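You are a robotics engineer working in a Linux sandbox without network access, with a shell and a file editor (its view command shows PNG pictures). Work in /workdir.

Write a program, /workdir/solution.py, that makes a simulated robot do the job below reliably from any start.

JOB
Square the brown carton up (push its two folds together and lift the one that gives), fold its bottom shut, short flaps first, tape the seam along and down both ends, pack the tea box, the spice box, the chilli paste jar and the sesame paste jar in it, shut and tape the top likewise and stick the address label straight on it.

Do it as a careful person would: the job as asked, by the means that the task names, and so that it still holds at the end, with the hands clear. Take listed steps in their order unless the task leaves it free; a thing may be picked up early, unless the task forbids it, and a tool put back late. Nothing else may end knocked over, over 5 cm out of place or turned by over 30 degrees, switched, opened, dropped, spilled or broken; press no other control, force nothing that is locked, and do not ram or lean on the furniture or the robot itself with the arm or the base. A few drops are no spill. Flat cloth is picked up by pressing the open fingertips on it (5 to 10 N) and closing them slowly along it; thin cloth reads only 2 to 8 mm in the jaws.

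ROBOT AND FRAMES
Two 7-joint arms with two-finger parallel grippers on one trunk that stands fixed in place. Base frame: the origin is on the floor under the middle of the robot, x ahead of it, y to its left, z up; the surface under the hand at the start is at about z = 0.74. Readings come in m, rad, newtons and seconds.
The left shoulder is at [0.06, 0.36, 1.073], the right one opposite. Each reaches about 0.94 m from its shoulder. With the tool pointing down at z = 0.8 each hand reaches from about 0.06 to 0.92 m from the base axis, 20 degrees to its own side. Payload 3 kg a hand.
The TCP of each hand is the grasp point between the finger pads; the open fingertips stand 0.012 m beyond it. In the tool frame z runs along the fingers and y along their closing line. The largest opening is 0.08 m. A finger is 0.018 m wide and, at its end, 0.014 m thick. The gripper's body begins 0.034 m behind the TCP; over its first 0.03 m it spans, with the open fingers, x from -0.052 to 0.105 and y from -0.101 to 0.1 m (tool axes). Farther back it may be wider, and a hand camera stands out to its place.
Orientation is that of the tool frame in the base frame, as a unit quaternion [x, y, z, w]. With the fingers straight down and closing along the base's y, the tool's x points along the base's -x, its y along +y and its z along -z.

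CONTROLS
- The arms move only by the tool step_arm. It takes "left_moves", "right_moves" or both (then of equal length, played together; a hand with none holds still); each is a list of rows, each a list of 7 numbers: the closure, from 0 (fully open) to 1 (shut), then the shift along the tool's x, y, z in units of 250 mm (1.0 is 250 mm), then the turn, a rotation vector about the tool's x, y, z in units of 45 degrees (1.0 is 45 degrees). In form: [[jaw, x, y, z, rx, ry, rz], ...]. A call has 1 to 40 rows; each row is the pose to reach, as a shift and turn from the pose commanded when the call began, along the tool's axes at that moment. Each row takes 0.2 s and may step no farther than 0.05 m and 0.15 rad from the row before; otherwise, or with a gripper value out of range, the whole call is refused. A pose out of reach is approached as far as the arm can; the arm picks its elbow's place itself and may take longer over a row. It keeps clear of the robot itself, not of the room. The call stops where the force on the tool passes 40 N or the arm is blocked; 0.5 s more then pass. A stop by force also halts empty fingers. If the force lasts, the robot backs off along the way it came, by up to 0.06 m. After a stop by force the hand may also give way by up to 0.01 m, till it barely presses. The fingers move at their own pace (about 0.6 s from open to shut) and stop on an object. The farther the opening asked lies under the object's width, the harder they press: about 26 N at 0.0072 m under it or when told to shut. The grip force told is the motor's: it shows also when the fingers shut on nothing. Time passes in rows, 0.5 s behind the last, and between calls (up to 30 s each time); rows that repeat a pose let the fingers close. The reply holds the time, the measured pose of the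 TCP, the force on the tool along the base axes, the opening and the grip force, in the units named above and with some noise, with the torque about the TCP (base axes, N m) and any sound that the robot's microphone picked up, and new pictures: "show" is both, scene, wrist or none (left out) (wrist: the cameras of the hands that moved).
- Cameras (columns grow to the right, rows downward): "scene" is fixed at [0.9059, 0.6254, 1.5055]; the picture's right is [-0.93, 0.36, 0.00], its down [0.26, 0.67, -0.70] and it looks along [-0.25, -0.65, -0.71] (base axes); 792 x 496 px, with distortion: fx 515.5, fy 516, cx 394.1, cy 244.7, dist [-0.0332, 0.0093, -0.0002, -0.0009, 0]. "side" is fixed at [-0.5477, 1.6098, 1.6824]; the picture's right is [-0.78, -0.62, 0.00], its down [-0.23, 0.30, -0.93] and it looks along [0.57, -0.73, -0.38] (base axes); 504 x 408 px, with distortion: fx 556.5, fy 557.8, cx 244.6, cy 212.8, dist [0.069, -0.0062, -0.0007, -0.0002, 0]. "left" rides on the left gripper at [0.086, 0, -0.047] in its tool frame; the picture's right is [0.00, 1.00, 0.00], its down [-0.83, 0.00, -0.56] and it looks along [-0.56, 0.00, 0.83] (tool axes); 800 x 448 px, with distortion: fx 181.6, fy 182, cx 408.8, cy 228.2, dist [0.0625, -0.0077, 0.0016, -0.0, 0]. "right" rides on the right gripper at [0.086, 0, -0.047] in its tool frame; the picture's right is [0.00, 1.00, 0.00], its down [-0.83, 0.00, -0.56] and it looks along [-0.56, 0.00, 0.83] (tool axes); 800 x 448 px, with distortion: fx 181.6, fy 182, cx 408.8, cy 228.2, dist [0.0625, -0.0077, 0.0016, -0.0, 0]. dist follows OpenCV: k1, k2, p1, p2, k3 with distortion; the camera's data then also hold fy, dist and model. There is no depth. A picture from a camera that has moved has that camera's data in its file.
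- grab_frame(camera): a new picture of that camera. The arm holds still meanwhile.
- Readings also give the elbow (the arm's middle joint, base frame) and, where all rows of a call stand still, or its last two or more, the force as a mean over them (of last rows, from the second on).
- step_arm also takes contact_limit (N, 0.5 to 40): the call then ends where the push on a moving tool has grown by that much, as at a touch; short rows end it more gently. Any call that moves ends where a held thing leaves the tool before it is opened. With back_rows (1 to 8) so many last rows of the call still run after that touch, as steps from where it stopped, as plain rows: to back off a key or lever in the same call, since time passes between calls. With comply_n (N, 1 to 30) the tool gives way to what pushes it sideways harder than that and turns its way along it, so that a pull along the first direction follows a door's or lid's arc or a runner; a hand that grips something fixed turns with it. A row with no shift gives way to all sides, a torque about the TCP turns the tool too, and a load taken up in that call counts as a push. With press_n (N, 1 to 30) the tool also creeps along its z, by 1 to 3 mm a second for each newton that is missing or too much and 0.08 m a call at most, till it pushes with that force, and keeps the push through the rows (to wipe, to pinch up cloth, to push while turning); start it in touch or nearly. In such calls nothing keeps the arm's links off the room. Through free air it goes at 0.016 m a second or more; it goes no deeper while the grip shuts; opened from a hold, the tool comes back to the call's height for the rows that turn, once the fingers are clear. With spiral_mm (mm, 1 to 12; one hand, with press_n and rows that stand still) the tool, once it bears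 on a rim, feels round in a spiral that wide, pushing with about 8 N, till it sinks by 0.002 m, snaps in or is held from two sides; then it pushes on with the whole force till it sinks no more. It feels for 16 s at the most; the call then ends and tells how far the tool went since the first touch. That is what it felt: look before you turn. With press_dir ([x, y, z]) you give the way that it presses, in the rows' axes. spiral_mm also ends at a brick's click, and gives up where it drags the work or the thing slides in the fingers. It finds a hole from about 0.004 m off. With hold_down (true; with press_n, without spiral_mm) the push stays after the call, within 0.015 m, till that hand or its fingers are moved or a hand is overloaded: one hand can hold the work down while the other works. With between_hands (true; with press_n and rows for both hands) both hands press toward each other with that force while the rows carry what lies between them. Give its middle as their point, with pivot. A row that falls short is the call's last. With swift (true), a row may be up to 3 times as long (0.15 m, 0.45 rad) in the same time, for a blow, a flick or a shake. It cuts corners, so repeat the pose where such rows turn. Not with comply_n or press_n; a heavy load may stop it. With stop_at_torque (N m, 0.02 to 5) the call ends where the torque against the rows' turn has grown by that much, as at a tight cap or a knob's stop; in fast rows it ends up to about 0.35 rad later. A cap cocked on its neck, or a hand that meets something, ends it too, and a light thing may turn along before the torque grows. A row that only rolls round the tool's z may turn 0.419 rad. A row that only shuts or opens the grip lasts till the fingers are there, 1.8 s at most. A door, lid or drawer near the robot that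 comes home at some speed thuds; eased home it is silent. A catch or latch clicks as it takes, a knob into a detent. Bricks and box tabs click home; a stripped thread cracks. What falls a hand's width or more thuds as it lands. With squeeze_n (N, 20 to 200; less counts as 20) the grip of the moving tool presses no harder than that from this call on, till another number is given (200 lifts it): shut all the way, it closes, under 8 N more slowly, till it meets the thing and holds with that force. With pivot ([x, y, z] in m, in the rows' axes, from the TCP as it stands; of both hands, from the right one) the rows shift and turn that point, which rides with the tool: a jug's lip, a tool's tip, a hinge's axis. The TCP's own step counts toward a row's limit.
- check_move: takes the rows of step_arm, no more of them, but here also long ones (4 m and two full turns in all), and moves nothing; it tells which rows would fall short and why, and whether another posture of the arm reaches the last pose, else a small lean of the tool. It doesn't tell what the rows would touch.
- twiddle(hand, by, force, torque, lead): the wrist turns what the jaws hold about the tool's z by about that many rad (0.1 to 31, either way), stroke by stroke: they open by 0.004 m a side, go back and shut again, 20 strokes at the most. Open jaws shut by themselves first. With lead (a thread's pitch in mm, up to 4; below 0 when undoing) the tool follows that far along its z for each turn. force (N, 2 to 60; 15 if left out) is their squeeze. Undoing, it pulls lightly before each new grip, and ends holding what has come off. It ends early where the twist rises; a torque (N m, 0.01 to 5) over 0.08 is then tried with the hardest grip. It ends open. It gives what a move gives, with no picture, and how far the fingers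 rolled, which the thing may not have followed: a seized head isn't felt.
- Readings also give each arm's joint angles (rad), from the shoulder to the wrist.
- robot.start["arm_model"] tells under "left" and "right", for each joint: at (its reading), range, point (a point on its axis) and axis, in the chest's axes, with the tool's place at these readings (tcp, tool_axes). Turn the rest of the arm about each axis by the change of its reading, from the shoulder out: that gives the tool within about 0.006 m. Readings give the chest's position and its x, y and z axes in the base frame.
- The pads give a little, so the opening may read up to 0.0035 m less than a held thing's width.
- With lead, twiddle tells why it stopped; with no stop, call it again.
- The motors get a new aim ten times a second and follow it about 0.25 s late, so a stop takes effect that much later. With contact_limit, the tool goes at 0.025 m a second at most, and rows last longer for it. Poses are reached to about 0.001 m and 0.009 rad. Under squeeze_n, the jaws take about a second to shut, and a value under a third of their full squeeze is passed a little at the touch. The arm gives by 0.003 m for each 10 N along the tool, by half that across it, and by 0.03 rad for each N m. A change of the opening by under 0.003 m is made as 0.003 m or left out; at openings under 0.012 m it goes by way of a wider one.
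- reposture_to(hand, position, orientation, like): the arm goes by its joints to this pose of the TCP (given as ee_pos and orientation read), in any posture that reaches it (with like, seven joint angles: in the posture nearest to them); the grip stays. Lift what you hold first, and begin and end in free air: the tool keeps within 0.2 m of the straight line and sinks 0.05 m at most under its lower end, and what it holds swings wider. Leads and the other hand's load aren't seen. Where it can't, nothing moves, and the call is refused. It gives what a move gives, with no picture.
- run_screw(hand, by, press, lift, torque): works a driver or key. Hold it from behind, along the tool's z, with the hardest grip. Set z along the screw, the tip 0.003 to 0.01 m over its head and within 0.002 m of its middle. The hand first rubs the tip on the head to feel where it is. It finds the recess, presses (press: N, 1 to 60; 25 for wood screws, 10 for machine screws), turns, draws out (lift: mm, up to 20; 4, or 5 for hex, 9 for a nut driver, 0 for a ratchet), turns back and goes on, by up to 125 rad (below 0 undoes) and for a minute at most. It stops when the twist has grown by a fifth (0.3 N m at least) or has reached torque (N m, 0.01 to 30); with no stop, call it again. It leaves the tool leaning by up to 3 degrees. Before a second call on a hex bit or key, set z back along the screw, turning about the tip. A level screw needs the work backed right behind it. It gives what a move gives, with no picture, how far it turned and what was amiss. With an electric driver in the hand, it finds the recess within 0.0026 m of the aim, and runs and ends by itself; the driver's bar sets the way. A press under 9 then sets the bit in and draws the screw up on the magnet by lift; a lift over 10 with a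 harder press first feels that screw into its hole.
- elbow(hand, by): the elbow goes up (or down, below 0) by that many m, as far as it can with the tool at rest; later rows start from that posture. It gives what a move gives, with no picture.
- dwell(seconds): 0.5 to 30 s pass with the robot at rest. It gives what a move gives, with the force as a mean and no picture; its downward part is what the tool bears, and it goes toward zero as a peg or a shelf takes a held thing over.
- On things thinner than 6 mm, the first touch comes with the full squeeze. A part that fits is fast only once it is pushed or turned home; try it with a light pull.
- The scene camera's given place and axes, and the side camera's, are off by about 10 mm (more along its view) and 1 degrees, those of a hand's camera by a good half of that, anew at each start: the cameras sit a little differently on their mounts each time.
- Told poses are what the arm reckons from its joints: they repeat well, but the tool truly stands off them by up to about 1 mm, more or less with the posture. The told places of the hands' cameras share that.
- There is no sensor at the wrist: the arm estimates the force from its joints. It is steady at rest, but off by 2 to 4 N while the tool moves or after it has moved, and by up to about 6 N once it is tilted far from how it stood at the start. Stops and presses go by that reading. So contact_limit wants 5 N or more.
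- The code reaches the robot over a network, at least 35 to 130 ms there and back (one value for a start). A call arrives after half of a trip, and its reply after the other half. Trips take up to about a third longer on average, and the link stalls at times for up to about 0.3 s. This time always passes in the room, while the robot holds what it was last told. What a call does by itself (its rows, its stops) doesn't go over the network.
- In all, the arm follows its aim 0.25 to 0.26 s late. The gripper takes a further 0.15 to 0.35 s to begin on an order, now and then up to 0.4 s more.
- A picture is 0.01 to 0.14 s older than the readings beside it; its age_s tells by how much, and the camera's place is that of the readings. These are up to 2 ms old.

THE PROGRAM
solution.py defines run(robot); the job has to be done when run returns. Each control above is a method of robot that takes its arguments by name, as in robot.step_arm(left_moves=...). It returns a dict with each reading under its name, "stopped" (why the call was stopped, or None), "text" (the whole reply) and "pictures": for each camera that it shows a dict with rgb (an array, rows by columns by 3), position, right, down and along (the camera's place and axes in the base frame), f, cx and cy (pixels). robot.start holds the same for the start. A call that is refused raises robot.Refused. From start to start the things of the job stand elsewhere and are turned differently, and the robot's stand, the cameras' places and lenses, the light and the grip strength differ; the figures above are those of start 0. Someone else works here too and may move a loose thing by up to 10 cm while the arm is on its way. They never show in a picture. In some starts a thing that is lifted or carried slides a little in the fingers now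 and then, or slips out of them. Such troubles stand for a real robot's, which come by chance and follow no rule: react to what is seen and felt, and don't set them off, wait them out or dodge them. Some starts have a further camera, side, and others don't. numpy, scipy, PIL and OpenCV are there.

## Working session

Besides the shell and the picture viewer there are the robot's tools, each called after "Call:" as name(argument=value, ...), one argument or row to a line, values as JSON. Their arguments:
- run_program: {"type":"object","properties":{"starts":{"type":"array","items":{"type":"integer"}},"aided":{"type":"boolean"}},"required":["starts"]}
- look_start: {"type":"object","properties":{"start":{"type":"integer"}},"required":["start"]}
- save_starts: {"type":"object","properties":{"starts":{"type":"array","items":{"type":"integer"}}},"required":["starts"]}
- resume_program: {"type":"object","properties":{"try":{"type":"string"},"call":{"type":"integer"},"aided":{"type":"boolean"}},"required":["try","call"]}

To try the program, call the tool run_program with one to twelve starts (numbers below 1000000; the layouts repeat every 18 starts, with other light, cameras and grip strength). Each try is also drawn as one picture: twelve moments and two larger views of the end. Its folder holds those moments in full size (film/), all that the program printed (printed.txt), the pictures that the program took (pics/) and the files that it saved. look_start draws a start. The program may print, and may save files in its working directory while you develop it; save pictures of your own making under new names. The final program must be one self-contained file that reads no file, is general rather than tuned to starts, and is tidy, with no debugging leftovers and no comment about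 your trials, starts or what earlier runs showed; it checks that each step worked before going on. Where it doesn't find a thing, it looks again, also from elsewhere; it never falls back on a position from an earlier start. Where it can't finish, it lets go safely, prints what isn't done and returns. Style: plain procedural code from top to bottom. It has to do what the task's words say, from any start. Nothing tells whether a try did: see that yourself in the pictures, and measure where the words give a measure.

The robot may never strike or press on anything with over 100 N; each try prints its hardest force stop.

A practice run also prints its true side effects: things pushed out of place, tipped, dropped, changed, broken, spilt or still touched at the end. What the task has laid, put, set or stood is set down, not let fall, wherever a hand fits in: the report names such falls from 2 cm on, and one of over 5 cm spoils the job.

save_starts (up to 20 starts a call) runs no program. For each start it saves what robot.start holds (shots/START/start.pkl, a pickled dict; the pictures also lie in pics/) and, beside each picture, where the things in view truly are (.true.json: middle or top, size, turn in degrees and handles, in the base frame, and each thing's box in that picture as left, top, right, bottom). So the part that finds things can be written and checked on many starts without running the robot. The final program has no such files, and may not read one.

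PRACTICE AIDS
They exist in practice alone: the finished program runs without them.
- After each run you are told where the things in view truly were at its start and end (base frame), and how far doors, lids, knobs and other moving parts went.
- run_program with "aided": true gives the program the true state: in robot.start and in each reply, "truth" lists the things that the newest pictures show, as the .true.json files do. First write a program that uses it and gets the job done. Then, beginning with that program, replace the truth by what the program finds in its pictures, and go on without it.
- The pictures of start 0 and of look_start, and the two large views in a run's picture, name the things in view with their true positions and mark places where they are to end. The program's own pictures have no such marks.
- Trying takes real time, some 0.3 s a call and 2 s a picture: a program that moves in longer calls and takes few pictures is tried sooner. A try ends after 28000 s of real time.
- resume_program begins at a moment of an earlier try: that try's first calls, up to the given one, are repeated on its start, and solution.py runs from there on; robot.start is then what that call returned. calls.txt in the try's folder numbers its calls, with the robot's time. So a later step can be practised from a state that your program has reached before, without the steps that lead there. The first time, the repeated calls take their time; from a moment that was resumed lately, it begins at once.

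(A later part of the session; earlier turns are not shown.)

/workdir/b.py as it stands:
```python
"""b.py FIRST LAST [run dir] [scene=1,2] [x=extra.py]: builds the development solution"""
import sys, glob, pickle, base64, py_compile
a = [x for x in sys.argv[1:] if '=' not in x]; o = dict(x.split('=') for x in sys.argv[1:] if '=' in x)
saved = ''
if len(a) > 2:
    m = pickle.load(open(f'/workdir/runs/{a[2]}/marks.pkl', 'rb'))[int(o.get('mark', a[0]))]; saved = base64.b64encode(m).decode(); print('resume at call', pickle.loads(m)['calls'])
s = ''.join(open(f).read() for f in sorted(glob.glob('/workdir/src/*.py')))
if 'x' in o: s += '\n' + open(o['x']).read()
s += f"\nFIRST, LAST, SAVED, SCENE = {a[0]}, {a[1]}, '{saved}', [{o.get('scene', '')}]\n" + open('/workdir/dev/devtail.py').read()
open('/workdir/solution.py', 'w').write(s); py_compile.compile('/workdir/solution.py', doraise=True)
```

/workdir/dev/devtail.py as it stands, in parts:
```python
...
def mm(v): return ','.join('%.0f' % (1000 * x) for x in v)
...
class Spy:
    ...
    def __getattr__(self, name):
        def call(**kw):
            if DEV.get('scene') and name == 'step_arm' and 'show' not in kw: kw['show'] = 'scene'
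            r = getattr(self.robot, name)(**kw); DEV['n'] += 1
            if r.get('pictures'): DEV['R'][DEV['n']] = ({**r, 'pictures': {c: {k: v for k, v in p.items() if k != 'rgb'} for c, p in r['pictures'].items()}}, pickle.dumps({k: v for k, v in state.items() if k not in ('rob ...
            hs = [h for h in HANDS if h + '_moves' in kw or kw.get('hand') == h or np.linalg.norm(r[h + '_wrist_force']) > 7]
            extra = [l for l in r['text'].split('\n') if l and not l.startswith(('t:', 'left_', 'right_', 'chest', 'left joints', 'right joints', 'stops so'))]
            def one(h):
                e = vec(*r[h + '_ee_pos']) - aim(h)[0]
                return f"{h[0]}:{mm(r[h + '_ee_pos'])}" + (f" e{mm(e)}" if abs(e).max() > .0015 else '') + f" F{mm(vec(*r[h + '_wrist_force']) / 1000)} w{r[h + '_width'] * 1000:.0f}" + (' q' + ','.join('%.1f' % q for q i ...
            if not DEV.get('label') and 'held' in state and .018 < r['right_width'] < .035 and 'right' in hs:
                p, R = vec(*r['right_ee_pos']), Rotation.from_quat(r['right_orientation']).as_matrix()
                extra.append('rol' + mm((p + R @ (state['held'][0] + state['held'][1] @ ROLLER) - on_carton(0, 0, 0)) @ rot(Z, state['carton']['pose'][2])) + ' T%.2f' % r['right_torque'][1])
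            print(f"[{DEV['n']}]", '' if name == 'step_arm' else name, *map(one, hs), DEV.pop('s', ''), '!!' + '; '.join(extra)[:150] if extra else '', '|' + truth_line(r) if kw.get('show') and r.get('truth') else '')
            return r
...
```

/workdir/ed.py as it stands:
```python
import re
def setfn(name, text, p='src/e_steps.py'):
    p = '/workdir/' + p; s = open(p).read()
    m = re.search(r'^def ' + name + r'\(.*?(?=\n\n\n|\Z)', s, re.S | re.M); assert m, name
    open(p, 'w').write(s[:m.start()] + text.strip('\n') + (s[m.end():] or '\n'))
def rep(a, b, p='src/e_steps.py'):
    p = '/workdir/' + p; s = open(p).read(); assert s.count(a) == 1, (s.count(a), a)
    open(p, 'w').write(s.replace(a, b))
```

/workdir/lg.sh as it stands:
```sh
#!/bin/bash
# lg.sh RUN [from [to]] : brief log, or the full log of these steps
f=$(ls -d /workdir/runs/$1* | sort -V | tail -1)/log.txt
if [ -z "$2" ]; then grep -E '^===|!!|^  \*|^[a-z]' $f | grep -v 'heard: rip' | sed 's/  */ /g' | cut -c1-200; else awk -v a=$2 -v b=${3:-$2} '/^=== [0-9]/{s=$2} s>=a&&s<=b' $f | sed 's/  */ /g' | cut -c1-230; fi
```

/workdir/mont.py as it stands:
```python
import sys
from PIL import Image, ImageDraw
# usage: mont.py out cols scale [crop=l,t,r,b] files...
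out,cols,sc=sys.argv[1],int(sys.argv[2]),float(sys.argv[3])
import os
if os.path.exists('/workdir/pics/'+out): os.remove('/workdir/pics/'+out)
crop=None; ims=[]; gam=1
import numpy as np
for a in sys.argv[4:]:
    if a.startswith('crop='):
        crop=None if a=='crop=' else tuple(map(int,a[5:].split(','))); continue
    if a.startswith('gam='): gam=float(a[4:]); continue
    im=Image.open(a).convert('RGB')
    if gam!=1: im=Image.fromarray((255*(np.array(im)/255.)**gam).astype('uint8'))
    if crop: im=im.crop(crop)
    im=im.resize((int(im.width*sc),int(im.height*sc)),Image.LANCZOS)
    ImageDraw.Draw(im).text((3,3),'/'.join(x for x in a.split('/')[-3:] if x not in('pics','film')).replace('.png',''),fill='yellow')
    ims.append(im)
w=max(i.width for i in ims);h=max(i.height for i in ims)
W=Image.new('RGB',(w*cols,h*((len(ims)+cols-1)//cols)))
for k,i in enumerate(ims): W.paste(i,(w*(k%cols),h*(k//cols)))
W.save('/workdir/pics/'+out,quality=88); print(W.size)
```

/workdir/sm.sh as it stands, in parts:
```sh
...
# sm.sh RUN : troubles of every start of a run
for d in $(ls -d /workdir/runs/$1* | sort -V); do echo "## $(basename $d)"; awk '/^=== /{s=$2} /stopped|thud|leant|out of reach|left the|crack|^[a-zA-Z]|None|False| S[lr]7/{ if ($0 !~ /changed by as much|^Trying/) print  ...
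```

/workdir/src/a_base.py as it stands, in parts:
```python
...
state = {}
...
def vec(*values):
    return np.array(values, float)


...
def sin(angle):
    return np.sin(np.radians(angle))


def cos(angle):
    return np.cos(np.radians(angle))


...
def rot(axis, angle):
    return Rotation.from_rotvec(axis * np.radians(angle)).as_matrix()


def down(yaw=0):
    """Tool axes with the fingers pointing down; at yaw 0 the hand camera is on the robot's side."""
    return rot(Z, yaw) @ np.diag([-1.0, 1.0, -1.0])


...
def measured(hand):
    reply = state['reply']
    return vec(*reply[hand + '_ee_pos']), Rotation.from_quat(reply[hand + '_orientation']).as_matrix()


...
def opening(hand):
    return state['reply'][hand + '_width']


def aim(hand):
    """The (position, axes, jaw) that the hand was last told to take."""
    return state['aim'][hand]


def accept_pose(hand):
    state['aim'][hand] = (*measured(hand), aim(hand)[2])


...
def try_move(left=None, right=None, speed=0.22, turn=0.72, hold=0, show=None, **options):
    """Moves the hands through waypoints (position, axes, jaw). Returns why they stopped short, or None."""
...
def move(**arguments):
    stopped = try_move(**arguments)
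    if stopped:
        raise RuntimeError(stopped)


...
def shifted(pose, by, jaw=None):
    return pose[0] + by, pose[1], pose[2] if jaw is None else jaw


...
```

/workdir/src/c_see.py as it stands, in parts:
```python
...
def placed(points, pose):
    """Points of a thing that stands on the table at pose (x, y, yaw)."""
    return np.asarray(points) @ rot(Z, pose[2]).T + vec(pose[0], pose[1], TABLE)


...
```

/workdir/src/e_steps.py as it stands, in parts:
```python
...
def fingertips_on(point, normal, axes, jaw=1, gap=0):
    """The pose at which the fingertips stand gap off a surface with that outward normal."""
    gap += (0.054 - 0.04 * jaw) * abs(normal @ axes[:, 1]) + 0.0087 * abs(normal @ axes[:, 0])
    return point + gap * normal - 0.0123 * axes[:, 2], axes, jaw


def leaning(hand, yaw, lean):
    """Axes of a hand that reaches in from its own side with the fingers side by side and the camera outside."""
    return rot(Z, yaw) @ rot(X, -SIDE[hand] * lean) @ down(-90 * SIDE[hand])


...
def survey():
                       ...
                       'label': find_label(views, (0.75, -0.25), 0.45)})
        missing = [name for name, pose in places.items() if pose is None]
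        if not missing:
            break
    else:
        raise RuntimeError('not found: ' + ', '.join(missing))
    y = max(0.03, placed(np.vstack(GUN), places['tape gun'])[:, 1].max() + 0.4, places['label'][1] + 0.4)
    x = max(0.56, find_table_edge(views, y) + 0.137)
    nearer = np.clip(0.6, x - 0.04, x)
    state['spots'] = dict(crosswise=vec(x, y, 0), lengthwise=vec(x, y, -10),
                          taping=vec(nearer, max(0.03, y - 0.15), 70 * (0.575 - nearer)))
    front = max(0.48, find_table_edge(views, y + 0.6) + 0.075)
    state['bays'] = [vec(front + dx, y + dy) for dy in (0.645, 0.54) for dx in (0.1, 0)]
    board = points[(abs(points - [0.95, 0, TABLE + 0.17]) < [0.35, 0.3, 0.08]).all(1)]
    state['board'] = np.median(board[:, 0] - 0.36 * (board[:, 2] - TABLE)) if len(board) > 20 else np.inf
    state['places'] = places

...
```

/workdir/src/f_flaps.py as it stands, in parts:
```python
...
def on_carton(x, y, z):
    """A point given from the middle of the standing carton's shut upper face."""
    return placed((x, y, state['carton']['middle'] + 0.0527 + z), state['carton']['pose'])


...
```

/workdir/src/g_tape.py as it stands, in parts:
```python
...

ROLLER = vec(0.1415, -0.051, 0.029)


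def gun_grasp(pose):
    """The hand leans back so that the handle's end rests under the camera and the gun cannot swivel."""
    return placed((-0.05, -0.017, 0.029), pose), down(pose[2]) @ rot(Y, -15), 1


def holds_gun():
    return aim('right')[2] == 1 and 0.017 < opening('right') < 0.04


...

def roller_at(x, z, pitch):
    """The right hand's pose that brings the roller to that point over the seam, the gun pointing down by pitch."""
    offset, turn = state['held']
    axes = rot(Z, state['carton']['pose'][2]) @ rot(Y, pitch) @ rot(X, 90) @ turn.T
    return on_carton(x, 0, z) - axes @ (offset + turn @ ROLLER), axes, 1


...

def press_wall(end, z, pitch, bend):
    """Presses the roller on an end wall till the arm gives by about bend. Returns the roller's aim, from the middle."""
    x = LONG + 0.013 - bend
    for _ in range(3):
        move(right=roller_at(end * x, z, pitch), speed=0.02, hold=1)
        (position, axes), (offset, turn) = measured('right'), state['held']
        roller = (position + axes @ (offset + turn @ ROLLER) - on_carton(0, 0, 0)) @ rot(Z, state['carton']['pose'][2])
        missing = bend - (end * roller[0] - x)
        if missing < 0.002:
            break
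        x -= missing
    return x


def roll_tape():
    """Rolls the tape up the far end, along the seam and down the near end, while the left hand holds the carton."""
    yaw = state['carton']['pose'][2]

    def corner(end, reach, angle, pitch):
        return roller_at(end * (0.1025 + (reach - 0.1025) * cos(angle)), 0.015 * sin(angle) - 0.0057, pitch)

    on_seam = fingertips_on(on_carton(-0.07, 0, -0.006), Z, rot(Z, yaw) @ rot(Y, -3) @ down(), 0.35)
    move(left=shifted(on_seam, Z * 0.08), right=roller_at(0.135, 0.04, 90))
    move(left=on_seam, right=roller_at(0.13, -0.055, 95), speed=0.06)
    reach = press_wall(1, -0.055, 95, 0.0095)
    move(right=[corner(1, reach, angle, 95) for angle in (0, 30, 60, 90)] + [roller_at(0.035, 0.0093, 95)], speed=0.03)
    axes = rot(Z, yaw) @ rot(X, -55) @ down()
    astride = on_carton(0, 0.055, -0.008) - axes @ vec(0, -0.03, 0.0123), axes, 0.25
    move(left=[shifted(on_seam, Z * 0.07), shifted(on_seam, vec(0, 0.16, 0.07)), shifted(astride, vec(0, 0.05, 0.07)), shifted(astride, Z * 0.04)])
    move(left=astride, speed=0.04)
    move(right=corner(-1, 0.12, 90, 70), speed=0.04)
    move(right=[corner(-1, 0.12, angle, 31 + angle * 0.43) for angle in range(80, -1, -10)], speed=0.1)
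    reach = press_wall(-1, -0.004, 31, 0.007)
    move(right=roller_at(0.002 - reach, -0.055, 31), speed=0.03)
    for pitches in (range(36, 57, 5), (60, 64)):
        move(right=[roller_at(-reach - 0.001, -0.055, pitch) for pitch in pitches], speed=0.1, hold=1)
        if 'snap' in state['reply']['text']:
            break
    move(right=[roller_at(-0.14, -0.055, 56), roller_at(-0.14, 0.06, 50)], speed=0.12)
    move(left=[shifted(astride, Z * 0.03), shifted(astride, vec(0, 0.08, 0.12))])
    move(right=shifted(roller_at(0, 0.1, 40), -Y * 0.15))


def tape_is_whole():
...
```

```bash
cd /workdir && grep -E "^(w |gun|fail)" runs/050*/log.txt
```

```text
gun in hand [-0.6 -0.1  5.1] 0.69
failed move:129 < roll_tape:1485 < tape_seam:1301 < go:1555 RuntimeError: stopped in row 10 (left hand): the force on the tool passed its limit at 40 N (the rea
gun in hand [-1.   0.6  6.2] 0.69
w free open 22.0 T 0.05 Fx -0.9 ang -0.00 e [-0.   0.1 -0.9] 21.6 
w -2 open 22.0 T 0.12 Fx 0.3 ang 0.15 e [-0.2 -0.2 -0.6] 21.1 
w -1 open 22.0 T 0.06 Fx -0.6 ang 0.01 e [-0.3 -0.1 -0.4] 21.2 
w 0 open 22.0 T 0.01 Fx -0.2 ang -0.00 e [-0.3  0.7 -0.4] 20.9 
w 1 open 22.0 T -0.40 Fx 1.4 ang -0.71 e [ 0.7  0.2 -0.8] 21.0 
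w 2 open 22.0 T -0.48 Fx 2.1 ang -1.21 e [ 1.2  0.3 -0.1] 21.1 
w 3 open 22.4 T -0.58 Fx 1.8 ang -1.07 e [ 1.1 -0.1 -0. ] 21.1 
w 5 open 22.8 T -0.54 Fx 4.1 ang -1.38 e [0.9 0.7 0.2] 20.9 
w 8 open 23.9 T -0.64 Fx 3.4 ang -1.45 e [ 1.4 -0.   1.1] 20.7 rip
w 11 open 25.1 T -0.58 Fx 5.3 ang -1.41 e [ 1.4 -0.3  0.2] 21.0 
w 14 open 26.2 T -0.71 Fx 3.9 ang -1.42 e [ 1.8 -0.1  0.5] 21.1 
w 17 open 27.4 T -0.85 Fx 3.7 ang -1.71 e [ 1.9 -0.5  0.3] 20.6 
w 20 open 28.9 T -0.96 Fx 3.7 ang -2.05 e [ 1.9 -0.3 -0.3] 21.1 
w 23 open 30.0 T -0.75 Fx 5.9 ang -1.94 e [ 2.1 -0.7  0.2] 20.9 
w 22 open 30.4 T -0.52 Fx 3.6 ang -1.12 e [ 1.6 -0.5 -0.1] 21.2 
w 21 open 30.0 T -0.26 Fx 1.9 ang -0.70 e [ 1.   0.4 -0.7] 20.7 
w 18 open 28.9 T -0.15 Fx 1.6 ang -0.56 e [ 0.5  0.5 -0.2] 20.9 
w 14 open 27.0 T 0.03 Fx 2.8 ang -0.64 e [ 0.4  0.6 -0.7] 20.8 
w 8 open 24.3 T 0.03 Fx 2.0 ang -0.45 e [ 0.3  0.1 -0.4] 21.0 
w 3 open 22.4 T -0.26 Fx 0.7 ang -0.44 e [ 0.7  0.3 -0.5] 20.9 
w 0 open 22.0 T 0.16 Fx -0.5 ang 0.04 e [ 0.1  0.8 -0.1] 20.9 
w -2 open 22.0 T 0.18 Fx -1.3 ang 0.24 e [ 0.1  0.6 -0.4] 21.2 
failed roll_tape:1491 < tape_seam:1301 < go:1555 SystemError
```

```bash
cd /workdir && ./lg.sh 050 8 | sed 's/ q-\?[0-9][^ ]* el[^ ]*//g' | sed -n '4p;11,22p' | cut -c1-220
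```

```text
[99] r:569,-480,909 F-0,1,-2 w80 |C564,-50,866 y1 t90 I563,27,911 w88 b:52/48/89/89 t:./0/./.
[105] l:583,225,1178 F5,0,3 w80 |C564,-50,866 y1 t90 I563,27,911 w88 b:52/48/89/89 t:./0/./.
[106] l:454,133,1179 F2,-2,-0 w80 |C564,-50,866 y1 t90 I563,27,911 w88 b:52/48/89/89 t:././0/.
gun in hand [-0.6 -0.1 5.1] 0.69
[107] l:494,24,1004 F0,-0,-1 w52 r:734,27,1152 F-2,2,-4 w22 !!rol136,0,41 T0.45 
[108] l:495,24,934 e-0,-0,8 F-4,-1,6 w51 r:725,27,1064 e-0,-0,4 F-0,2,-5 w22 !!stopped in row 10 (left hand): the force on the tool passed its limit at 40 N (the readings are from after the stop); the commanded pose is n
failed move:129 < roll_tape:1485 < tape_seam:1301 < go:1555 RuntimeError: stopped in row 10 (left hand): the force on the tool passed its limit at 40 N (the rea
Trying again to tape the bottom: stopped in row 10 (left hand): the force on the tool passed its limit at 40 N (the readings are from after the stop); the commanded pose is now the measured one.
[109] l:494,24,1058 e-0,0,-2 F-1,-0,-2 w61 
[110] r:726,27,1165 F-2,2,-7 w22 !!rol127,0,54 T0.19 
[111] l:495,124,1058 e0,1,-2 F-1,-2,-1 w61 r:500,-127,1242 F1,4,-6 w22 !!rol-3,-150,140 T0.32 
[112] r:592,-472,819 F0,-1,-4 w22 !!rol210,-459,-100 T0.47 
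[113] r:592,-472,781 F-0,-1,-5 w22 !!rol210,-459,-137 T0.31 
```

```bash
cd /workdir && python3 - <<'E'
from ed import *
F='src/f_flaps.py'; G='src/g_tape.py'
setfn('roller_at', '''
def roller_at(x, z, pitch, wedge=0):
    """The right hand's pose that brings the roller to that point over the seam, the gun pointing down by pitch.

    The hand is turned on by wedge about its grasp point.
    """
    (offset, turn), frame = state['held'], rot(Z, state['carton']['pose'][2])
    axes = frame @ rot(Y, pitch) @ rot(X, 90) @ turn.T
    return on_carton(x, 0, z) - axes @ (offset + turn @ ROLLER), rot(frame @ Y, wedge) @ axes, 1
''', G)
rep("ROLLER = vec(0.1415, -0.051, 0.029)\n", "# The roller's middle on the gun, and its distance from the carton's middle on an end wall and from the top on the seam.\nROLLER, ON_WALL, ON_SEAM = vec(0.1415, -0.051, 0.029), 0.1205, 0.0115\n", G)
setfn('press_wall', '''
def press_wall(end, z, pitch):
    """Turns the hand till the roller presses an end wall with over 5 N, as told by how far the wrist gives.

    A weak grip gets there only once the handle has wedged between the fingers. Returns the angle turned.
    """
    move(right=roller_at(end * (ON_WALL + 0.003), z, pitch), speed=0.03, hold=1)
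    accept_pose('right')
    for wedge in range(3, 28, 3):
        move(right=roller_at(end * ON_WALL, z, pitch, end * wedge), speed=0.02, turn=0.15, hold=2)
        if Rotation.from_matrix(measured('right')[1].T @ aim('right')[1]).magnitude() > 0.031 * sin(pitch + 10):
            return end * wedge
    raise RuntimeError('the roller does not bear on the carton')


def press_seam(x, pitch):
    """Feels for the carton's top with the roller, which tells how far the gun has slid along its handle."""
    if not try_move(right=roller_at(x, 0.003, pitch), speed=0.008, contact_limit=6) or not holds_gun():
        raise RuntimeError('the roller does not meet the seam')
    slid = aim('right')[0][2] - roller_at(x, ON_SEAM, pitch)[0][2]
    print('slid', round(1000 * slid, 1))
    offset, turn = state['held']
    state['held'] = offset + turn @ X * slid, turn
''', G)
setfn('roll_tape', '''
def roll_tape():
    """Rolls the tape up the far end, along the seam and down the near end, while the left hand holds the carton."""
    yaw, pressed = state['carton']['pose'][2], ON_SEAM - 0.003
    on_seam = fingertips_on(on_carton(-0.07, 0, -0.006), Z, rot(Z, yaw) @ rot(Y, -3) @ down(), 0.35)
    move(left=shifted(on_seam, Z * 0.08), right=roller_at(0.135, 0.04, 90))
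    move(left=shifted(on_seam, Z * 0.012), right=roller_at(0.13, -0.055, 95), speed=0.06)
    move(left=on_seam, speed=0.02)
    wedge = press_wall(1, -0.055, 95)
    move(right=[roller_at(ON_WALL, -0.007, 95, wedge + 2), roller_at(ON_WALL + 0.001, -0.007, 95),
                roller_at(ON_WALL, 0.014, 95), roller_at(0.102, 0.023, 95)], speed=0.03, turn=0.3)
    press_seam(0.102, 95)
    move(right=[roller_at(x, pressed, 95) for x in (0.102, 0.102, 0.035)], speed=0.03)
    axes = rot(Z, yaw) @ rot(X, -55) @ down()
    astride = on_carton(0, 0.055, -0.008) - axes @ vec(0, -0.03, 0.0123), axes, 0.25
    move(left=[shifted(on_seam, Z * 0.07), shifted(on_seam, vec(0, 0.16, 0.07)), shifted(astride, vec(0, 0.05, 0.07)), shifted(astride, Z * 0.03)])
    move(left=astride, speed=0.03)
    move(right=roller_at(-0.1025, pressed, 70), speed=0.04)
    move(right=[roller_at(-0.1025 - 0.02 * cos(angle), 0.018 * sin(angle) - 0.0057, 31 + angle * 0.43) for angle in range(80, -1, -10)], speed=0.1)
    wedge = press_wall(-1, -0.005, 31) - 2
    move(right=roller_at(-ON_WALL, -0.055, 31, wedge), speed=0.03)
    for pitches in (range(36, 52, 5), (55,), (59,), (64,), (70,)):
        move(right=[roller_at(-ON_WALL, -0.055, pitch, wedge) for pitch in pitches], speed=0.08, hold=1)
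        if 'snap' in state['reply']['text']:
            break
    move(right=[roller_at(-ON_WALL - 0.004, -0.055, 52), roller_at(-0.14, -0.055, 52), roller_at(-0.14, 0.06, 50)], speed=0.12)
    move(left=[shifted(astride, Z * 0.03), shifted(astride, vec(0, 0.08, 0.12))])
    move(right=shifted(roller_at(0, 0.1, 40), -Y * 0.15))
''', G)
rep("' T%.2f' % r['right_torque'][1])", "' T%.2f a%.1f' % (r['right_torque'][1], Rotation.from_matrix(R @ aim('right')[1].T).as_rotvec(degrees=True)[1]))", 'dev/devtail.py')
E
cat > tl.sh <<'E'
#!/bin/bash
# tl.sh RUN STEP : the taping part of a log
./lg.sh $1 $2 | sed 's/ |C.*//; s/ q-\?[0-9][^ ]* el[^ ]*//g; s/ l:[^r]* r:/ r:/; s/stopped in row[^;]*;[^;]*;/STOP/' | sed -n '/^gun in/,$p' | grep -v "^\[[0-9]*\] l:[^r]*$" | grep -E "rol-?[0-9]+,-?[0-9],|^[a-zA-Z]|\* gun|heard|STOP" | cut -c1-130
E
chmod +x tl.sh; python3 b.py 8 8 049_start34
```

```text
resume at call 96
```

Call:
resume_program(
  try="049_start34",
  call=96,
  aided=true,
)

```text
start 34: the program ran to its end; ended at 579 s after 158 calls; force stops 0; side effects: none; picture: runs/051_start34/film.png
truly, at the start (base frame, m): brown carton middle [0.588, -0.111, 0.742], turned -84.0 degrees; tea box middle [0.584, 0.057, 0.777], turned 99.0 degrees; brown carton inside top [0.544, -0.116, 0.819], turned -84.0 degrees; spice box middle [0.471, 0.188, 0.775], turned 24.0 degrees; chilli paste jar middle [0.676, 0.174, 0.777], turned 82.0 degrees; sesame paste jar middle [0.791, 0.091, 0.773], turned 139.0 degrees; address label middle [0.878, -0.414, 0.815], turned -122.0 degrees; brown carton back bottom flap middle [0.515, -0.27, 0.751], turned to 0.0 degrees (shut 90.0, open 0.0); brown carton back wall middle [0.603, -0.261, 0.751], turned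 to 178.0 degrees (shut 90.0, open 0.0); brown carton front bottom flap middle [0.5, -0.12, 0.742], turned to 0.0 degrees (shut 90.0, open 0.0); brown carton left bottom flap middle [0.501, -0.09, 0.748], turned to 0.0 degrees (shut 90.0, open 0.0); brown carton left wall middle [0.585, -0.081, 0.748], turned to 2.0 degrees (shut 90.0, open 0.0); brown carton back top flap middle [0.692, -0.252, 0.751], turned to 0.0 degrees (shut 90.0, open 0.0); brown carton front top flap middle [0.677, -0.103, 0.742], turned to 0.0 degrees (shut 90.0, open 0.0); red tape gun middle [0.633, -0.437, 0.769], turned 22.0 degrees; brown carton left top flap middle [0.67, -0.073, 0.748], turned to 0.0 degrees (shut 90.0, open 0.0)
truly, at the end (base frame, m): brown carton middle [0.567, -0.047, 0.866], turned 1.0 degrees; tea box middle [0.579, 0.686, 0.777], turned 90.0 degrees; brown carton inside top [0.565, 0.03, 0.911], turned 1.0 degrees; spice box middle [0.48, 0.686, 0.775], turned 90.0 degrees; chilli paste jar middle [0.579, 0.58, 0.777], turned 82.0 degrees; sesame paste jar middle [0.48, 0.578, 0.773], turned 139.0 degrees; address label middle [0.878, -0.414, 0.815], turned -122.0 degrees; brown carton back bottom flap middle [0.568, 0.069, 0.917], turned to 90.3 degrees (shut 90.0, open 0.0); brown carton back wall middle [0.567, 0.107, 0.866], turned to 91.5 degrees (shut 90.0, open 0.0); red tape gun middle [0.643, -0.436, 0.769], turned 23.0 degrees; brown carton left bottom flap middle [0.499, 0.028, 0.913], turned to 90.0 degrees (shut 90.0, open 0.0); brown carton right bottom flap middle [0.636, 0.033, 0.913], turned to 90.0 degrees (shut 90.0, open 0.0); brown carton front bottom flap middle [0.566, -0.008, 0.917], turned to 90.2 degrees (shut 90.0, open 0.0); brown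 carton back top flap middle [0.567, 0.107, 0.778], turned to 0.6 degrees (shut 90.0, open 0.0); brown carton left wall middle [0.46, 0.028, 0.866], turned to 88.5 degrees (shut 90.0, open 0.0); brown carton right wall middle [0.674, 0.033, 0.866], turned to 88.5 degrees (shut 90.0, open 0.0)
truly, parts that move: brown carton back bottom flap turns from 90 (shut) to 0 (open) degrees: 0 at the start, 0 to 90.3 on the way, 90.3 at the end; brown carton back wall turns from 90 (shut) to 0 (open) degrees: 178 at the start, 91.5 to 178 on the way, 91.5 at the end; brown carton front bottom flap turns from 90 (shut) to 0 (open) degrees: 0 at the start, 0 to 90.3 on the way, 90.2 at the end; brown carton left bottom flap turns from 90 (shut) to 0 (open) degrees: 0 at the start, 0 to 90 on the way, 90 at the end; brown carton left wall turns from 90 (shut) to 0 (open) degrees: 2 at the start, 2 to 88.5 on the way, 88.5 at the end; brown carton back top flap turns from 90 (shut) to 0 (open) degrees: 0 at the start, -0.2 to 1 on the way, 0.6 at the end; brown carton front top flap turns from 90 (shut) to 0 (open) degrees: 0 at the start, 0 to 2.2 on the way, 1.2 at the end; brown carton left top flap turns from 90 (shut) to 0 (open) degrees: 0 at the start, 0 to 0 on the way, 0 at the end
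```

```bash
cd /workdir && ./tl.sh 051 8 | head -45
```

```text
gun in hand [-0.5 0.1 5.5] 0.69
[107] r:736,26,1152 e1,-1,2 F-1,1,-4 w22 !!rol136,-1,42 T0.19 a-0.2 
[108] r:747,27,1053 F1,2,-3 w22 !!rol131,-0,-54 T0.15 a-0.2 
[110] r:740,27,1053 F1,2,-5 w22 !!rol124,-0,-54 T0.27 a-0.1 
[111] r:739,26,1053 e2,-1,1 F4,2,-4 w22 !!rol117,-1,-52 T-0.36 a-1.4 
[112] r:739,26,1052 e2,-1,0 F2,2,-5 w23 !!rol107,-1,-50 T-0.50 a-1.2 
[113] r:739,26,1053 e2,-2,1 F4,2,-5 w24 !!rol98,-1,-46 T-0.53 a-1.3 
[114] r:739,27,1053 e3,-1,1 F6,3,-4 w26 !!rol90,-1,-42 T-0.60 a-1.6 
[115] r:739,27,1053 e2,-1,1 F4,3,-6 w27 !!rol80,-1,-37 T-0.57 a-1.4 
[116] r:739,27,1053 e2,-1,1 F5,3,-5 w28 !!rol72,-1,-33 T-0.68 a-1.8 
[117] r:719,27,1131 F0,3,-6 w22 !!rol102,-1,24 T0.25 a0.1 
slid 7.6
[119] r:651,26,1126 e-1,0,2 F1,2,5 w22 !!rol32,2,11 T0.42 a0.6 
[122] r:426,24,1129 e-0,1,2 F1,3,3 w22 !!rol-102,1,11 T-0.04 a-0.2 
[123] r:289,22,1046 F0,1,-4 w22 !!rol-124,0,-6 T0.47 a0.5 
[124] r:288,22,1046 F0,2,-3 w22 !!rol-125,1,-6 T0.55 a0.3 
[125] r:291,21,1046 F-3,2,-4 w22 !!rol-114,0,4 T0.22 a-0.2 
[126] r:291,20,1046 F0,2,-6 w22 !!rol-108,0,12 T0.40 a-0.1 
[127] r:292,20,1046 F-1,4,-7 w22 !!rol-102,-0,21 T0.51 a0.1 
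[128] r:292,20,1046 F-1,2,-7 w22 !!rol-96,1,30 T0.64 a-0.1 
[129] r:291,21,1046 F-1,2,-5 w22 !!rol-92,2,39 T0.69 a0.0 
[130] r:291,21,1045 F-0,3,-5 w22 !!rol-88,2,48 T0.82 a0.2 
[131] r:292,21,1046 F-2,3,-6 w22 !!rol-84,1,58 T0.66 a0.3 
[132] r:292,20,1046 F0,2,-6 w22 !!rol-80,-0,69 T0.41 a0.0 
[133] r:291,20,1045 F-1,2,-6 w22 !!rol-78,-0,78 T0.33 a0.2 
failed press_wall:1253 < roll_tape:1284 < tape_seam:1315 < go:1551 RuntimeError: the roller does not bear on the carton
Trying again to tape the bottom: the roller does not bear on the carton.
[135] r:292,20,1147 F0,1,-6 w22 !!rol-77,-1,182 T0.40 a-0.5 
 * gun 636,-435 23.1 (86 88) true 636,-436,769 y23 t0 
 * gun 636,-436 22.9 (87 88) true 636,-436,769 y23 t0 
[156] r:646,24,1203 F-1,2,-5 w22 !!rol60,2,90 T0.09 a0.1 
gun in hand [-1.4 0.4 6.4] 0.69
[159] r:737,25,1152 F1,1,-6 w22 !!rol135,0,41 T0.23 a0.0 
[160] r:749,25,1053 F-2,2,-4 w22 !!rol131,-0,-55 T0.11 a-0.0 
[162] r:742,25,1054 F0,4,-6 w22 !!rol124,-1,-54 T0.16 a-0.1 
[163] r:741,25,1052 e2,-0,-0 F3,3,-6 w22 !!rol116,-0,-54 T-0.26 a-1.1 
[164] r:741,25,1052 e2,0,-1 F2,3,-4 w23 !!rol106,1,-51 T-0.34 a-0.9 
[165] r:741,24,1052 e2,-1,-1 F2,4,-5 w24 !!rol97,-0,-47 T-0.58 a-1.3 
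[166] r:741,25,1053 e2,-0,-0 F3,3,-6 w25 !!rol88,0,-43 T-0.71 a-1.4 
[167] r:741,25,1052 e2,-0,-1 F4,3,-4 w26 !!rol80,1,-39 T-0.62 a-1.6 
[168] r:742,24,1053 e3,-1,-0 F4,3,-2 w28 !!rol72,1,-33 T-0.84 a-1.5 
[169] r:742,24,1052 e3,-1,-1 F4,2,-6 w29 !!rol64,0,-28 T-0.89 a-1.7 
[170] r:721,25,1131 F1,3,-6 w22 !!heard: rip, rip; rol102,0,23 T0.33 a0.3 
[171] r:721,26,1128 e0,1,17 F-1,2,-3 w22 !!heard: rip; stopped in row 4 (right hand): the force on the tool changed by as much as 
slid 8.4
```

```bash
cd /workdir && ./tl.sh 051 8 | tail -n +46 | sed 's/ r:[^ ]* / /' | cut -c1-90; python3 mont.py a.jpg 3 0.6 $(ls runs/051_start34/film/* | sed -n '3p;6p;7p;10p;11p;12p')
```

```text
[172] e1,-0,3 F4,1,4 w22 !!heard: rip, rip; rol35,2,12 T0.48 a0.2 
[175] F2,1,2 w22 !!heard: rip, rip; rol-100,1,10 T-0.07 a-0.8 
[176] e0,1,-2 F-0,2,-5 w22 !!rol-122,1,-8 T0.39 a0.2 
[177] e1,2,-1 F1,2,-6 w22 !!rol-123,2,-7 T0.42 a0.1 
[178] F-3,2,-5 w23 !!rol-115,-2,1 T0.71 a0.4 
[179] F-3,2,-4 w24 !!rol-109,-1,10 T0.98 a0.4 
[180] F-4,2,-6 w26 !!rol-103,-0,19 T0.85 a0.4 
[181] F-4,1,-5 w27 !!rol-98,0,27 T1.05 a0.8 
[182] F-5,0,-5 w28 !!rol-93,-0,38 T1.11 a0.5 
[183] F-5,1,-5 w28 !!heard: snap; rol-89,-2,46 T1.15 a0.8 
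[184] F-2,2,-6 w28 !!rol-82,-1,60 T0.43 a-0.3 
[185] F-0,2,-5 w28 !!rol-79,-0,70 T0.57 a-0.3 
[186] F-1,2,-6 w28 !!rol-77,-0,81 T0.55 a-0.3 
failed press_wall:1253 < roll_tape:1284 < tape_seam:1315 < go:1551 RuntimeError: the rolle
Trying again to tape the bottom: the roller does not bear on the carton.
[188] F0,2,-7 w28 !!rol-77,-1,181 T0.53 a-0.3 
 * gun 643,-434 23.2 (86 90) true 643,-435,769 y23 t0 
 * gun 643,-435 23.0 (87 90) true 643,-435,769 y23 t0 
[214] F-2,2,-5 w22 !!rol62,1,90 T0.25 a-0.1 
gun in hand [ 0.3 -0.3 4.8] 0.71
[217] F0,2,-5 w22 !!rol137,0,39 T0.16 a-0.2 
[218] F1,2,-5 w22 !!rol131,-1,-55 T0.17 a0.0 
[220] F-0,2,-4 w22 !!rol125,0,-55 T0.07 a-0.0 
[221] e2,-1,0 F3,3,-5 w22 !!rol117,-1,-53 T-0.36 a-1.5 
[222] e2,-1,0 F2,1,-6 w23 !!rol107,-2,-50 T-0.65 a-1.4 
[223] e2,-1,-0 F4,2,-4 w24 !!rol99,-2,-47 T-0.62 a-1.7 
[224] F1,1,-6 w22 !!heard: rip; rol102,-1,22 T0.13 a0.1 
[225] e-0,-0,12 F0,1,-3 w22 !!heard: rip; stopped in row 8 (right hand): the force on the 
slid 3.6
[226] e0,0,3 F2,2,4 w22 !!heard: rip, rip; rol36,2,11 T0.54 a-0.2 
[229] F1,0,1 w23 !!heard: rip, rip, rip, rip, rip; rol-100,1,9 T0.00 a-0.8 
[230] e0,2,-2 F1,0,-6 w22 !!rol-123,2,-9 T0.40 a0.2 
[231] e0,1,-3 F2,2,-5 w22 !!rol-123,1,-9 T0.45 a0.1 
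[232] F-2,2,-7 w22 !!rol-113,0,5 T0.45 a-0.6 
[233] F-1,2,-6 w22 !!rol-107,0,12 T0.55 a-0.4 
[234] F-2,2,-6 w22 !!rol-102,-0,21 T0.34 a-0.5 
[235] F0,3,-5 w22 !!rol-97,0,30 T0.52 a-0.3 
[236] F1,1,-5 w22 !!rol-92,-0,40 T0.51 a-0.4 
[237] F0,1,-5 w22 !!rol-87,-1,48 T0.36 a-0.4 
[238] F-0,1,-6 w22 !!rol-84,0,59 T0.51 a-0.4 
[239] F-1,2,-6 w22 !!heard: snap; rol-80,-0,68 T0.49 a-0.3 
[240] F-1,2,-6 w22 !!rol-77,-1,79 T0.35 a-0.5 
failed press_wall:1253 < roll_tape:1284 < tape_seam:1315 < go:1551 RuntimeError: the rolle
Could not tape the bottom: the roller does not bear on the carton. Not done: tape the bott
[242] F0,2,-7 w22 !!rol-79,0,179 T0.32 a-0.5 
 * gun 643,-436 23.3 (86 90) true 643,-436,769 y23 t0 
(1152, 480)
```

View /workdir/pics/a.jpg

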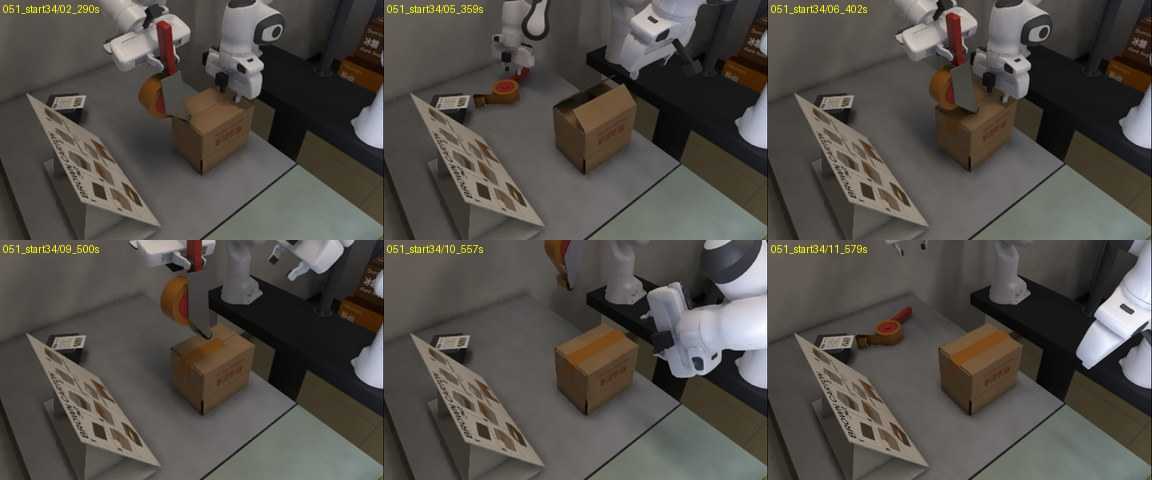

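```bash
cd /workdir && python3 - <<'E'
from ed import *
F='src/f_flaps.py'; G='src/g_tape.py'
setfn('roller_at', '''
def roller_at(x, z, pitch, wedge=0):
    """The right hand's pose that brings the roller to that point over the seam, the gun pointing down by pitch.

    The hand is turned on by wedge about its fingers.
    """
    offset, turn = state['held']
    axes = rot(Z, state['carton']['pose'][2]) @ rot(Y, pitch) @ rot(X, 90) @ turn.T
    return on_carton(x, 0, z) - axes @ (offset + turn @ ROLLER), axes @ rot(Z, wedge), 1
''', G)
setfn('press_wall', '''
def press_wall(end, z, pitch, torque):
    """Turns the hand till it presses the roller on an end wall with that torque, and returns the angle turned.

    The fingers give way to it, and hold the more the farther the handle has wedged them apart.
    """
    move(right=roller_at(end * (ON_WALL + 0.003), z, pitch), speed=0.03, hold=1)
    accept_pose('right')
    wedged = opening('right') + max(0.0009, torque / state['reply']['right_finger_force'] / 3 - 0.0083)
    wedge = 1
    while opening('right') < wedged - 0.0004:
        wedge += (wedged - opening('right')) / 0.00037
        if wedge > 33:
            raise RuntimeError('the roller does not bear on the carton')
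        move(right=roller_at(end * ON_WALL, z, pitch, end * wedge), speed=0.02, turn=0.15, hold=1)
    return end * wedge
''', G)
rep("press_wall(1, -0.055, 95)", "press_wall(1, -0.055, 95, 0.92)", G)
rep("press_wall(-1, -0.005, 31) - 2", "press_wall(-1, -0.018, 28, 1.0) - 2", G)
rep("roller_at(-ON_WALL, -0.055, 31, wedge)", "roller_at(-ON_WALL, -0.055, 28, wedge)", G)
rep("placed((-0.05, -0.017, 0.029), pose)", "placed((-0.042, -0.017, 0.029), pose)", G)
rep("nearer = np.clip(0.6, x - 0.04, x)", "nearer = np.clip(0.6, x - 0.04, x + 0.02)")
rep("f\"{h[0]}:{mm(r[h + '_ee_pos'])}\" + (f\" e", "f\"{h[0]}:{mm(r[h + '_ee_pos'])}\" + (f\" e", 'dev/devtail.py')
E
cat > x1.py <<'E'
def attempt(step, robot):
    step()
E
python3 b.py 8 8 049_start34 x=x1.py; sed -i "s/| cut -c1-130/| sed 's, r:[^ ]* , ,; s,heard: ,,' | cut -c1-100/" tl.sh
```

```text
resume at call 96
```

Call:
resume_program(
  try="049_start34",
  call=96,
  aided=true,
)

```text
start 34: the program ran to its end; ended at 312 s after 27 calls; force stops 0; side effects: order back bottom is still touched; order gun is still touched; picture: runs/052_start34/film.png
truly, at the start (base frame, m): brown carton middle [0.588, -0.111, 0.742], turned -84.0 degrees; tea box middle [0.584, 0.057, 0.777], turned 99.0 degrees; brown carton inside top [0.544, -0.116, 0.819], turned -84.0 degrees; spice box middle [0.471, 0.188, 0.775], turned 24.0 degrees; chilli paste jar middle [0.676, 0.174, 0.777], turned 82.0 degrees; sesame paste jar middle [0.791, 0.091, 0.773], turned 139.0 degrees; address label middle [0.878, -0.414, 0.815], turned -122.0 degrees; brown carton back bottom flap middle [0.515, -0.27, 0.751], turned to 0.0 degrees (shut 90.0, open 0.0); brown carton back wall middle [0.603, -0.261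, 0.751], turned to 178.0 degrees (shut 90.0, open 0.0); brown carton front bottom flap middle [0.5, -0.12, 0.742], turned to 0.0 degrees (shut 90.0, open 0.0); brown carton left bottom flap middle [0.501, -0.09, 0.748], turned to 0.0 degrees (shut 90.0, open 0.0); brown carton left wall middle [0.585, -0.081, 0.748], turned to 2.0 degrees (shut 90.0, open 0.0); brown carton back top flap middle [0.692, -0.252, 0.751], turned to 0.0 degrees (shut 90.0, open 0.0); brown carton front top flap middle [0.677, -0.103, 0.742], turned to 0.0 degrees (shut 90.0, open 0.0); red tape gun middle [0.633, -0.437, 0.769], turned 22.0 degrees; brown carton left top flap middle [0.67, -0.073, 0.748], turned to 0.0 degrees (shut 90.0, open 0.0)
truly, at the end (base frame, m): brown carton middle [0.583, -0.048, 0.866], turned 7.0 degrees; tea box middle [0.579, 0.686, 0.777], turned 90.0 degrees; brown carton inside top [0.574, 0.029, 0.911], turned 7.0 degrees; spice box middle [0.48, 0.686, 0.775], turned 90.0 degrees; chilli paste jar middle [0.579, 0.58, 0.777], turned 82.0 degrees; sesame paste jar middle [0.48, 0.578, 0.773], turned 139.0 degrees; address label middle [0.878, -0.414, 0.815], turned -122.0 degrees; brown carton back wall middle [0.571, 0.106, 0.866], turned to 92.6 degrees (shut 90.0, open 0.0); brown carton back bottom flap middle [0.575, 0.068, 0.917], turned to 90.3 degrees (shut 90.0, open 0.0); red tape gun middle [0.346, 0.02, 1.027], turned -1.0 degrees; brown carton left bottom flap middle [0.509, 0.019, 0.913], turned to 90.0 degrees (shut 90.0, open 0.0); brown carton right bottom flap middle [0.645, 0.039, 0.913], turned to 90.0 degrees (shut 90.0, open 0.0); brown carton front bottom flap middle [0.579, -0.01, 0.917], turned to 90.3 degrees (shut 90.0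, open 0.0); brown carton back top flap middle [0.571, 0.105, 0.778], turned to 0.0 degrees (shut 90.0, open 0.0); brown carton left wall middle [0.471, 0.016, 0.866], turned to 87.4 degrees (shut 90.0, open 0.0); brown carton right wall middle [0.683, 0.042, 0.866], turned to 87.4 degrees (shut 90.0, open 0.0)
truly, parts that move: brown carton back bottom flap turns from 90 (shut) to 0 (open) degrees: 0 at the start, 0 to 90.3 on the way, 90.3 at the end; brown carton back wall turns from 90 (shut) to 0 (open) degrees: 178 at the start, 92.5 to 178 on the way, 92.6 at the end; brown carton front bottom flap turns from 90 (shut) to 0 (open) degrees: 0 at the start, 0 to 90.3 on the way, 90.3 at the end; brown carton left bottom flap turns from 90 (shut) to 0 (open) degrees: 0 at the start, 0 to 90 on the way, 90 at the end; brown carton left wall turns from 90 (shut) to 0 (open) degrees: 2 at the start, 2 to 87.5 on the way, 87.4 at the end; brown carton back top flap turns from 90 (shut) to 0 (open) degrees: 0 at the start, 0 to 1 on the way, 0 at the end; brown carton front top flap turns from 90 (shut) to 0 (open) degrees: 0 at the start, 0 to 2 on the way, 0.9 at the end; brown carton left top flap turns from 90 (shut) to 0 (open) degrees: 0 at the start, 0 to 0 on the way, 0 at the end
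```

```bash
cd /workdir && ./tl.sh 052 8 | head -45
```

```text
gun in hand [-0.5 -0.1 2.5] 0.69
[107] e-0,-1,3 F-2,3,-6 w22 !!rol135,0,43 T0.32 a-0.1 
[108] e-0,-1,2 F-2,4,-5 w22 !!rol130,1,-53 T0.21 a-0.2 
[110] e-1,-1,3 F0,4,-4 w22 !!rol123,0,-53 T0.14 a-0.1 
[111] e3,-1,0 F5,1,-5 w27 !!rip; rol79,4,-36 T-0.74 a-1.7 
[112] e3,-1,1 F4,2,-6 w28 !!rol74,5,-32 T-0.87 a-1.7 
[113] F1,2,-5 w22 !!rip; rol101,0,24 T0.33 a0.4 
[114] e0,1,16 F0,2,-3 w22 !!rip; stopped in row 6 (right hand): the force on the tool changed by as 
slid 7.1
[115] e0,0,3 F3,2,4 w22 !!rip, rip; rol36,1,12 T0.51 a-0.1 
[118] F1,2,1 w23 !!rip, rip, rip, rip, rip; rol-100,1,9 T-0.04 a-0.8 
[119] e1,1,-3 F-1,3,-5 w22 !!rol-121,0,-8 T0.32 a-0.2 
[120] e1,1,-3 F-0,2,-4 w22 !!rol-122,0,-20 T0.63 a-0.3 
[121] F-7,3,-6 w28 !!rip; rol-90,1,40 T0.93 a1.1 
[122] F-2,2,-6 w28 !!rip; rol-83,3,60 T0.29 a0.0 
[123] F-0,3,-6 w28 !!rol-81,3,77 T0.42 a-0.1 
failed press_wall:1254 < roll_tape:1287 < tape_seam:1318 < go:1557 RuntimeError: the roller does not
crashed Traceback (most recent call last):
RuntimeError: the roller does not bear on the carton
```

```bash
cd /workdir && python3 - <<'E'
from ed import *
F='src/f_flaps.py'; G='src/g_tape.py'
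rep("press_wall(1, -0.055, 95, 0.92)", "press_wall(1, -0.055, 95)", G)
rep("press_wall(-1, -0.018, 28, 1.0) - 2", "press_wall(-1, -0.018, 28) - 2", G)
rep("def press_wall(end, z, pitch, torque):", "def press_wall(end, z, pitch):", G)
rep("on an end wall with that torque, and", "on an end wall with about 5 N, and", G)
rep("torque / state['reply']['right_finger_force'] / 3 - 0.0083", "0.3 / state['reply']['right_finger_force'] - 0.0083", G)
rep('''    axes = rot(Z, yaw) @ rot(X, -55) @ down()
    astride = on_carton(0, 0.055, -0.008) - axes @ vec(0, -0.03, 0.0123), axes, 0.25
''', '''    beside = fingertips_on(on_carton(0, 0.055, -0.007), Z, leaning('left', yaw, 50), 0)
''', G)
s=open(G).read().replace('astride','beside'); open(G,'w').write(s)
E
python3 b.py 8 8 049_start34 x=x1.py
```

```text
resume at call 96
```

Call:
resume_program(
  try="049_start34",
  call=96,
  aided=true,
)

```text
start 34: the program ran to its end; ended at 309 s after 25 calls; force stops 0; side effects: order back bottom is still touched; order gun is still touched; picture: runs/053_start34/film.png
truly, at the start (base frame, m): brown carton middle [0.588, -0.111, 0.742], turned -84.0 degrees; tea box middle [0.584, 0.057, 0.777], turned 99.0 degrees; brown carton inside top [0.544, -0.116, 0.819], turned -84.0 degrees; spice box middle [0.471, 0.188, 0.775], turned 24.0 degrees; chilli paste jar middle [0.676, 0.174, 0.777], turned 82.0 degrees; sesame paste jar middle [0.791, 0.091, 0.773], turned 139.0 degrees; address label middle [0.878, -0.414, 0.815], turned -122.0 degrees; brown carton back bottom flap middle [0.515, -0.27, 0.751], turned to 0.0 degrees (shut 90.0, open 0.0); brown carton back wall middle [0.603, -0.261, 0.751], turned to 178.0 degrees (shut 90.0, open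 0.0); brown carton front bottom flap middle [0.5, -0.12, 0.742], turned to 0.0 degrees (shut 90.0, open 0.0); brown carton left bottom flap middle [0.501, -0.09, 0.748], turned to 0.0 degrees (shut 90.0, open 0.0); brown carton left wall middle [0.585, -0.081, 0.748], turned to 2.0 degrees (shut 90.0, open 0.0); brown carton back top flap middle [0.692, -0.252, 0.751], turned to 0.0 degrees (shut 90.0, open 0.0); brown carton front top flap middle [0.677, -0.103, 0.742], turned to 0.0 degrees (shut 90.0, open 0.0); red tape gun middle [0.633, -0.437, 0.769], turned 22.0 degrees; brown carton left top flap middle [0.67, -0.073, 0.748], turned to 0.0 degrees (shut 90.0, open 0.0)
truly, at the end (base frame, m): brown carton middle [0.579, -0.053, 0.866], turned 5.0 degrees; tea box middle [0.579, 0.686, 0.777], turned 90.0 degrees; brown carton inside top [0.571, 0.023, 0.911], turned 5.0 degrees; spice box middle [0.48, 0.686, 0.775], turned 90.0 degrees; chilli paste jar middle [0.579, 0.58, 0.777], turned 82.0 degrees; sesame paste jar middle [0.48, 0.578, 0.773], turned 139.0 degrees; address label middle [0.878, -0.414, 0.815], turned -122.0 degrees; brown carton back bottom flap middle [0.574, 0.062, 0.917], turned to 90.3 degrees (shut 90.0, open 0.0); brown carton back wall middle [0.571, 0.1, 0.866], turned to 92.6 degrees (shut 90.0, open 0.0); red tape gun middle [0.343, 0.022, 1.027], turned 1.0 degrees; brown carton left bottom flap middle [0.506, 0.016, 0.913], turned to 90.0 degrees (shut 90.0, open 0.0); brown carton right bottom flap middle [0.643, 0.031, 0.913], turned to 90.0 degrees (shut 90.0, open 0.0); brown carton front bottom flap middle [0.575, -0.015, 0.917], turned to 90.3 degrees (shut 90.0, open 0.0); brown carton left wall middle [0.468,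 0.014, 0.866], turned to 87.4 degrees (shut 90.0, open 0.0); brown carton right wall middle [0.681, 0.033, 0.866], turned to 87.4 degrees (shut 90.0, open 0.0); brown carton back top flap middle [0.571, 0.1, 0.778], turned to 0.7 degrees (shut 90.0, open 0.0)
truly, parts that move: brown carton back bottom flap turns from 90 (shut) to 0 (open) degrees: 0 at the start, 0 to 90.3 on the way, 90.3 at the end; brown carton back wall turns from 90 (shut) to 0 (open) degrees: 178 at the start, 92.5 to 178 on the way, 92.6 at the end; brown carton front bottom flap turns from 90 (shut) to 0 (open) degrees: 0 at the start, 0 to 90.3 on the way, 90.3 at the end; brown carton left bottom flap turns from 90 (shut) to 0 (open) degrees: 0 at the start, 0 to 90 on the way, 90 at the end; brown carton left wall turns from 90 (shut) to 0 (open) degrees: 2 at the start, 2 to 87.5 on the way, 87.4 at the end; brown carton back top flap turns from 90 (shut) to 0 (open) degrees: 0 at the start, 0 to 0.8 on the way, 0.7 at the end; brown carton front top flap turns from 90 (shut) to 0 (open) degrees: 0 at the start, 0 to 2 on the way, 0.8 at the end; brown carton left top flap turns from 90 (shut) to 0 (open) degrees: 0 at the start, 0 to 0 on the way, 0 at the end
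```

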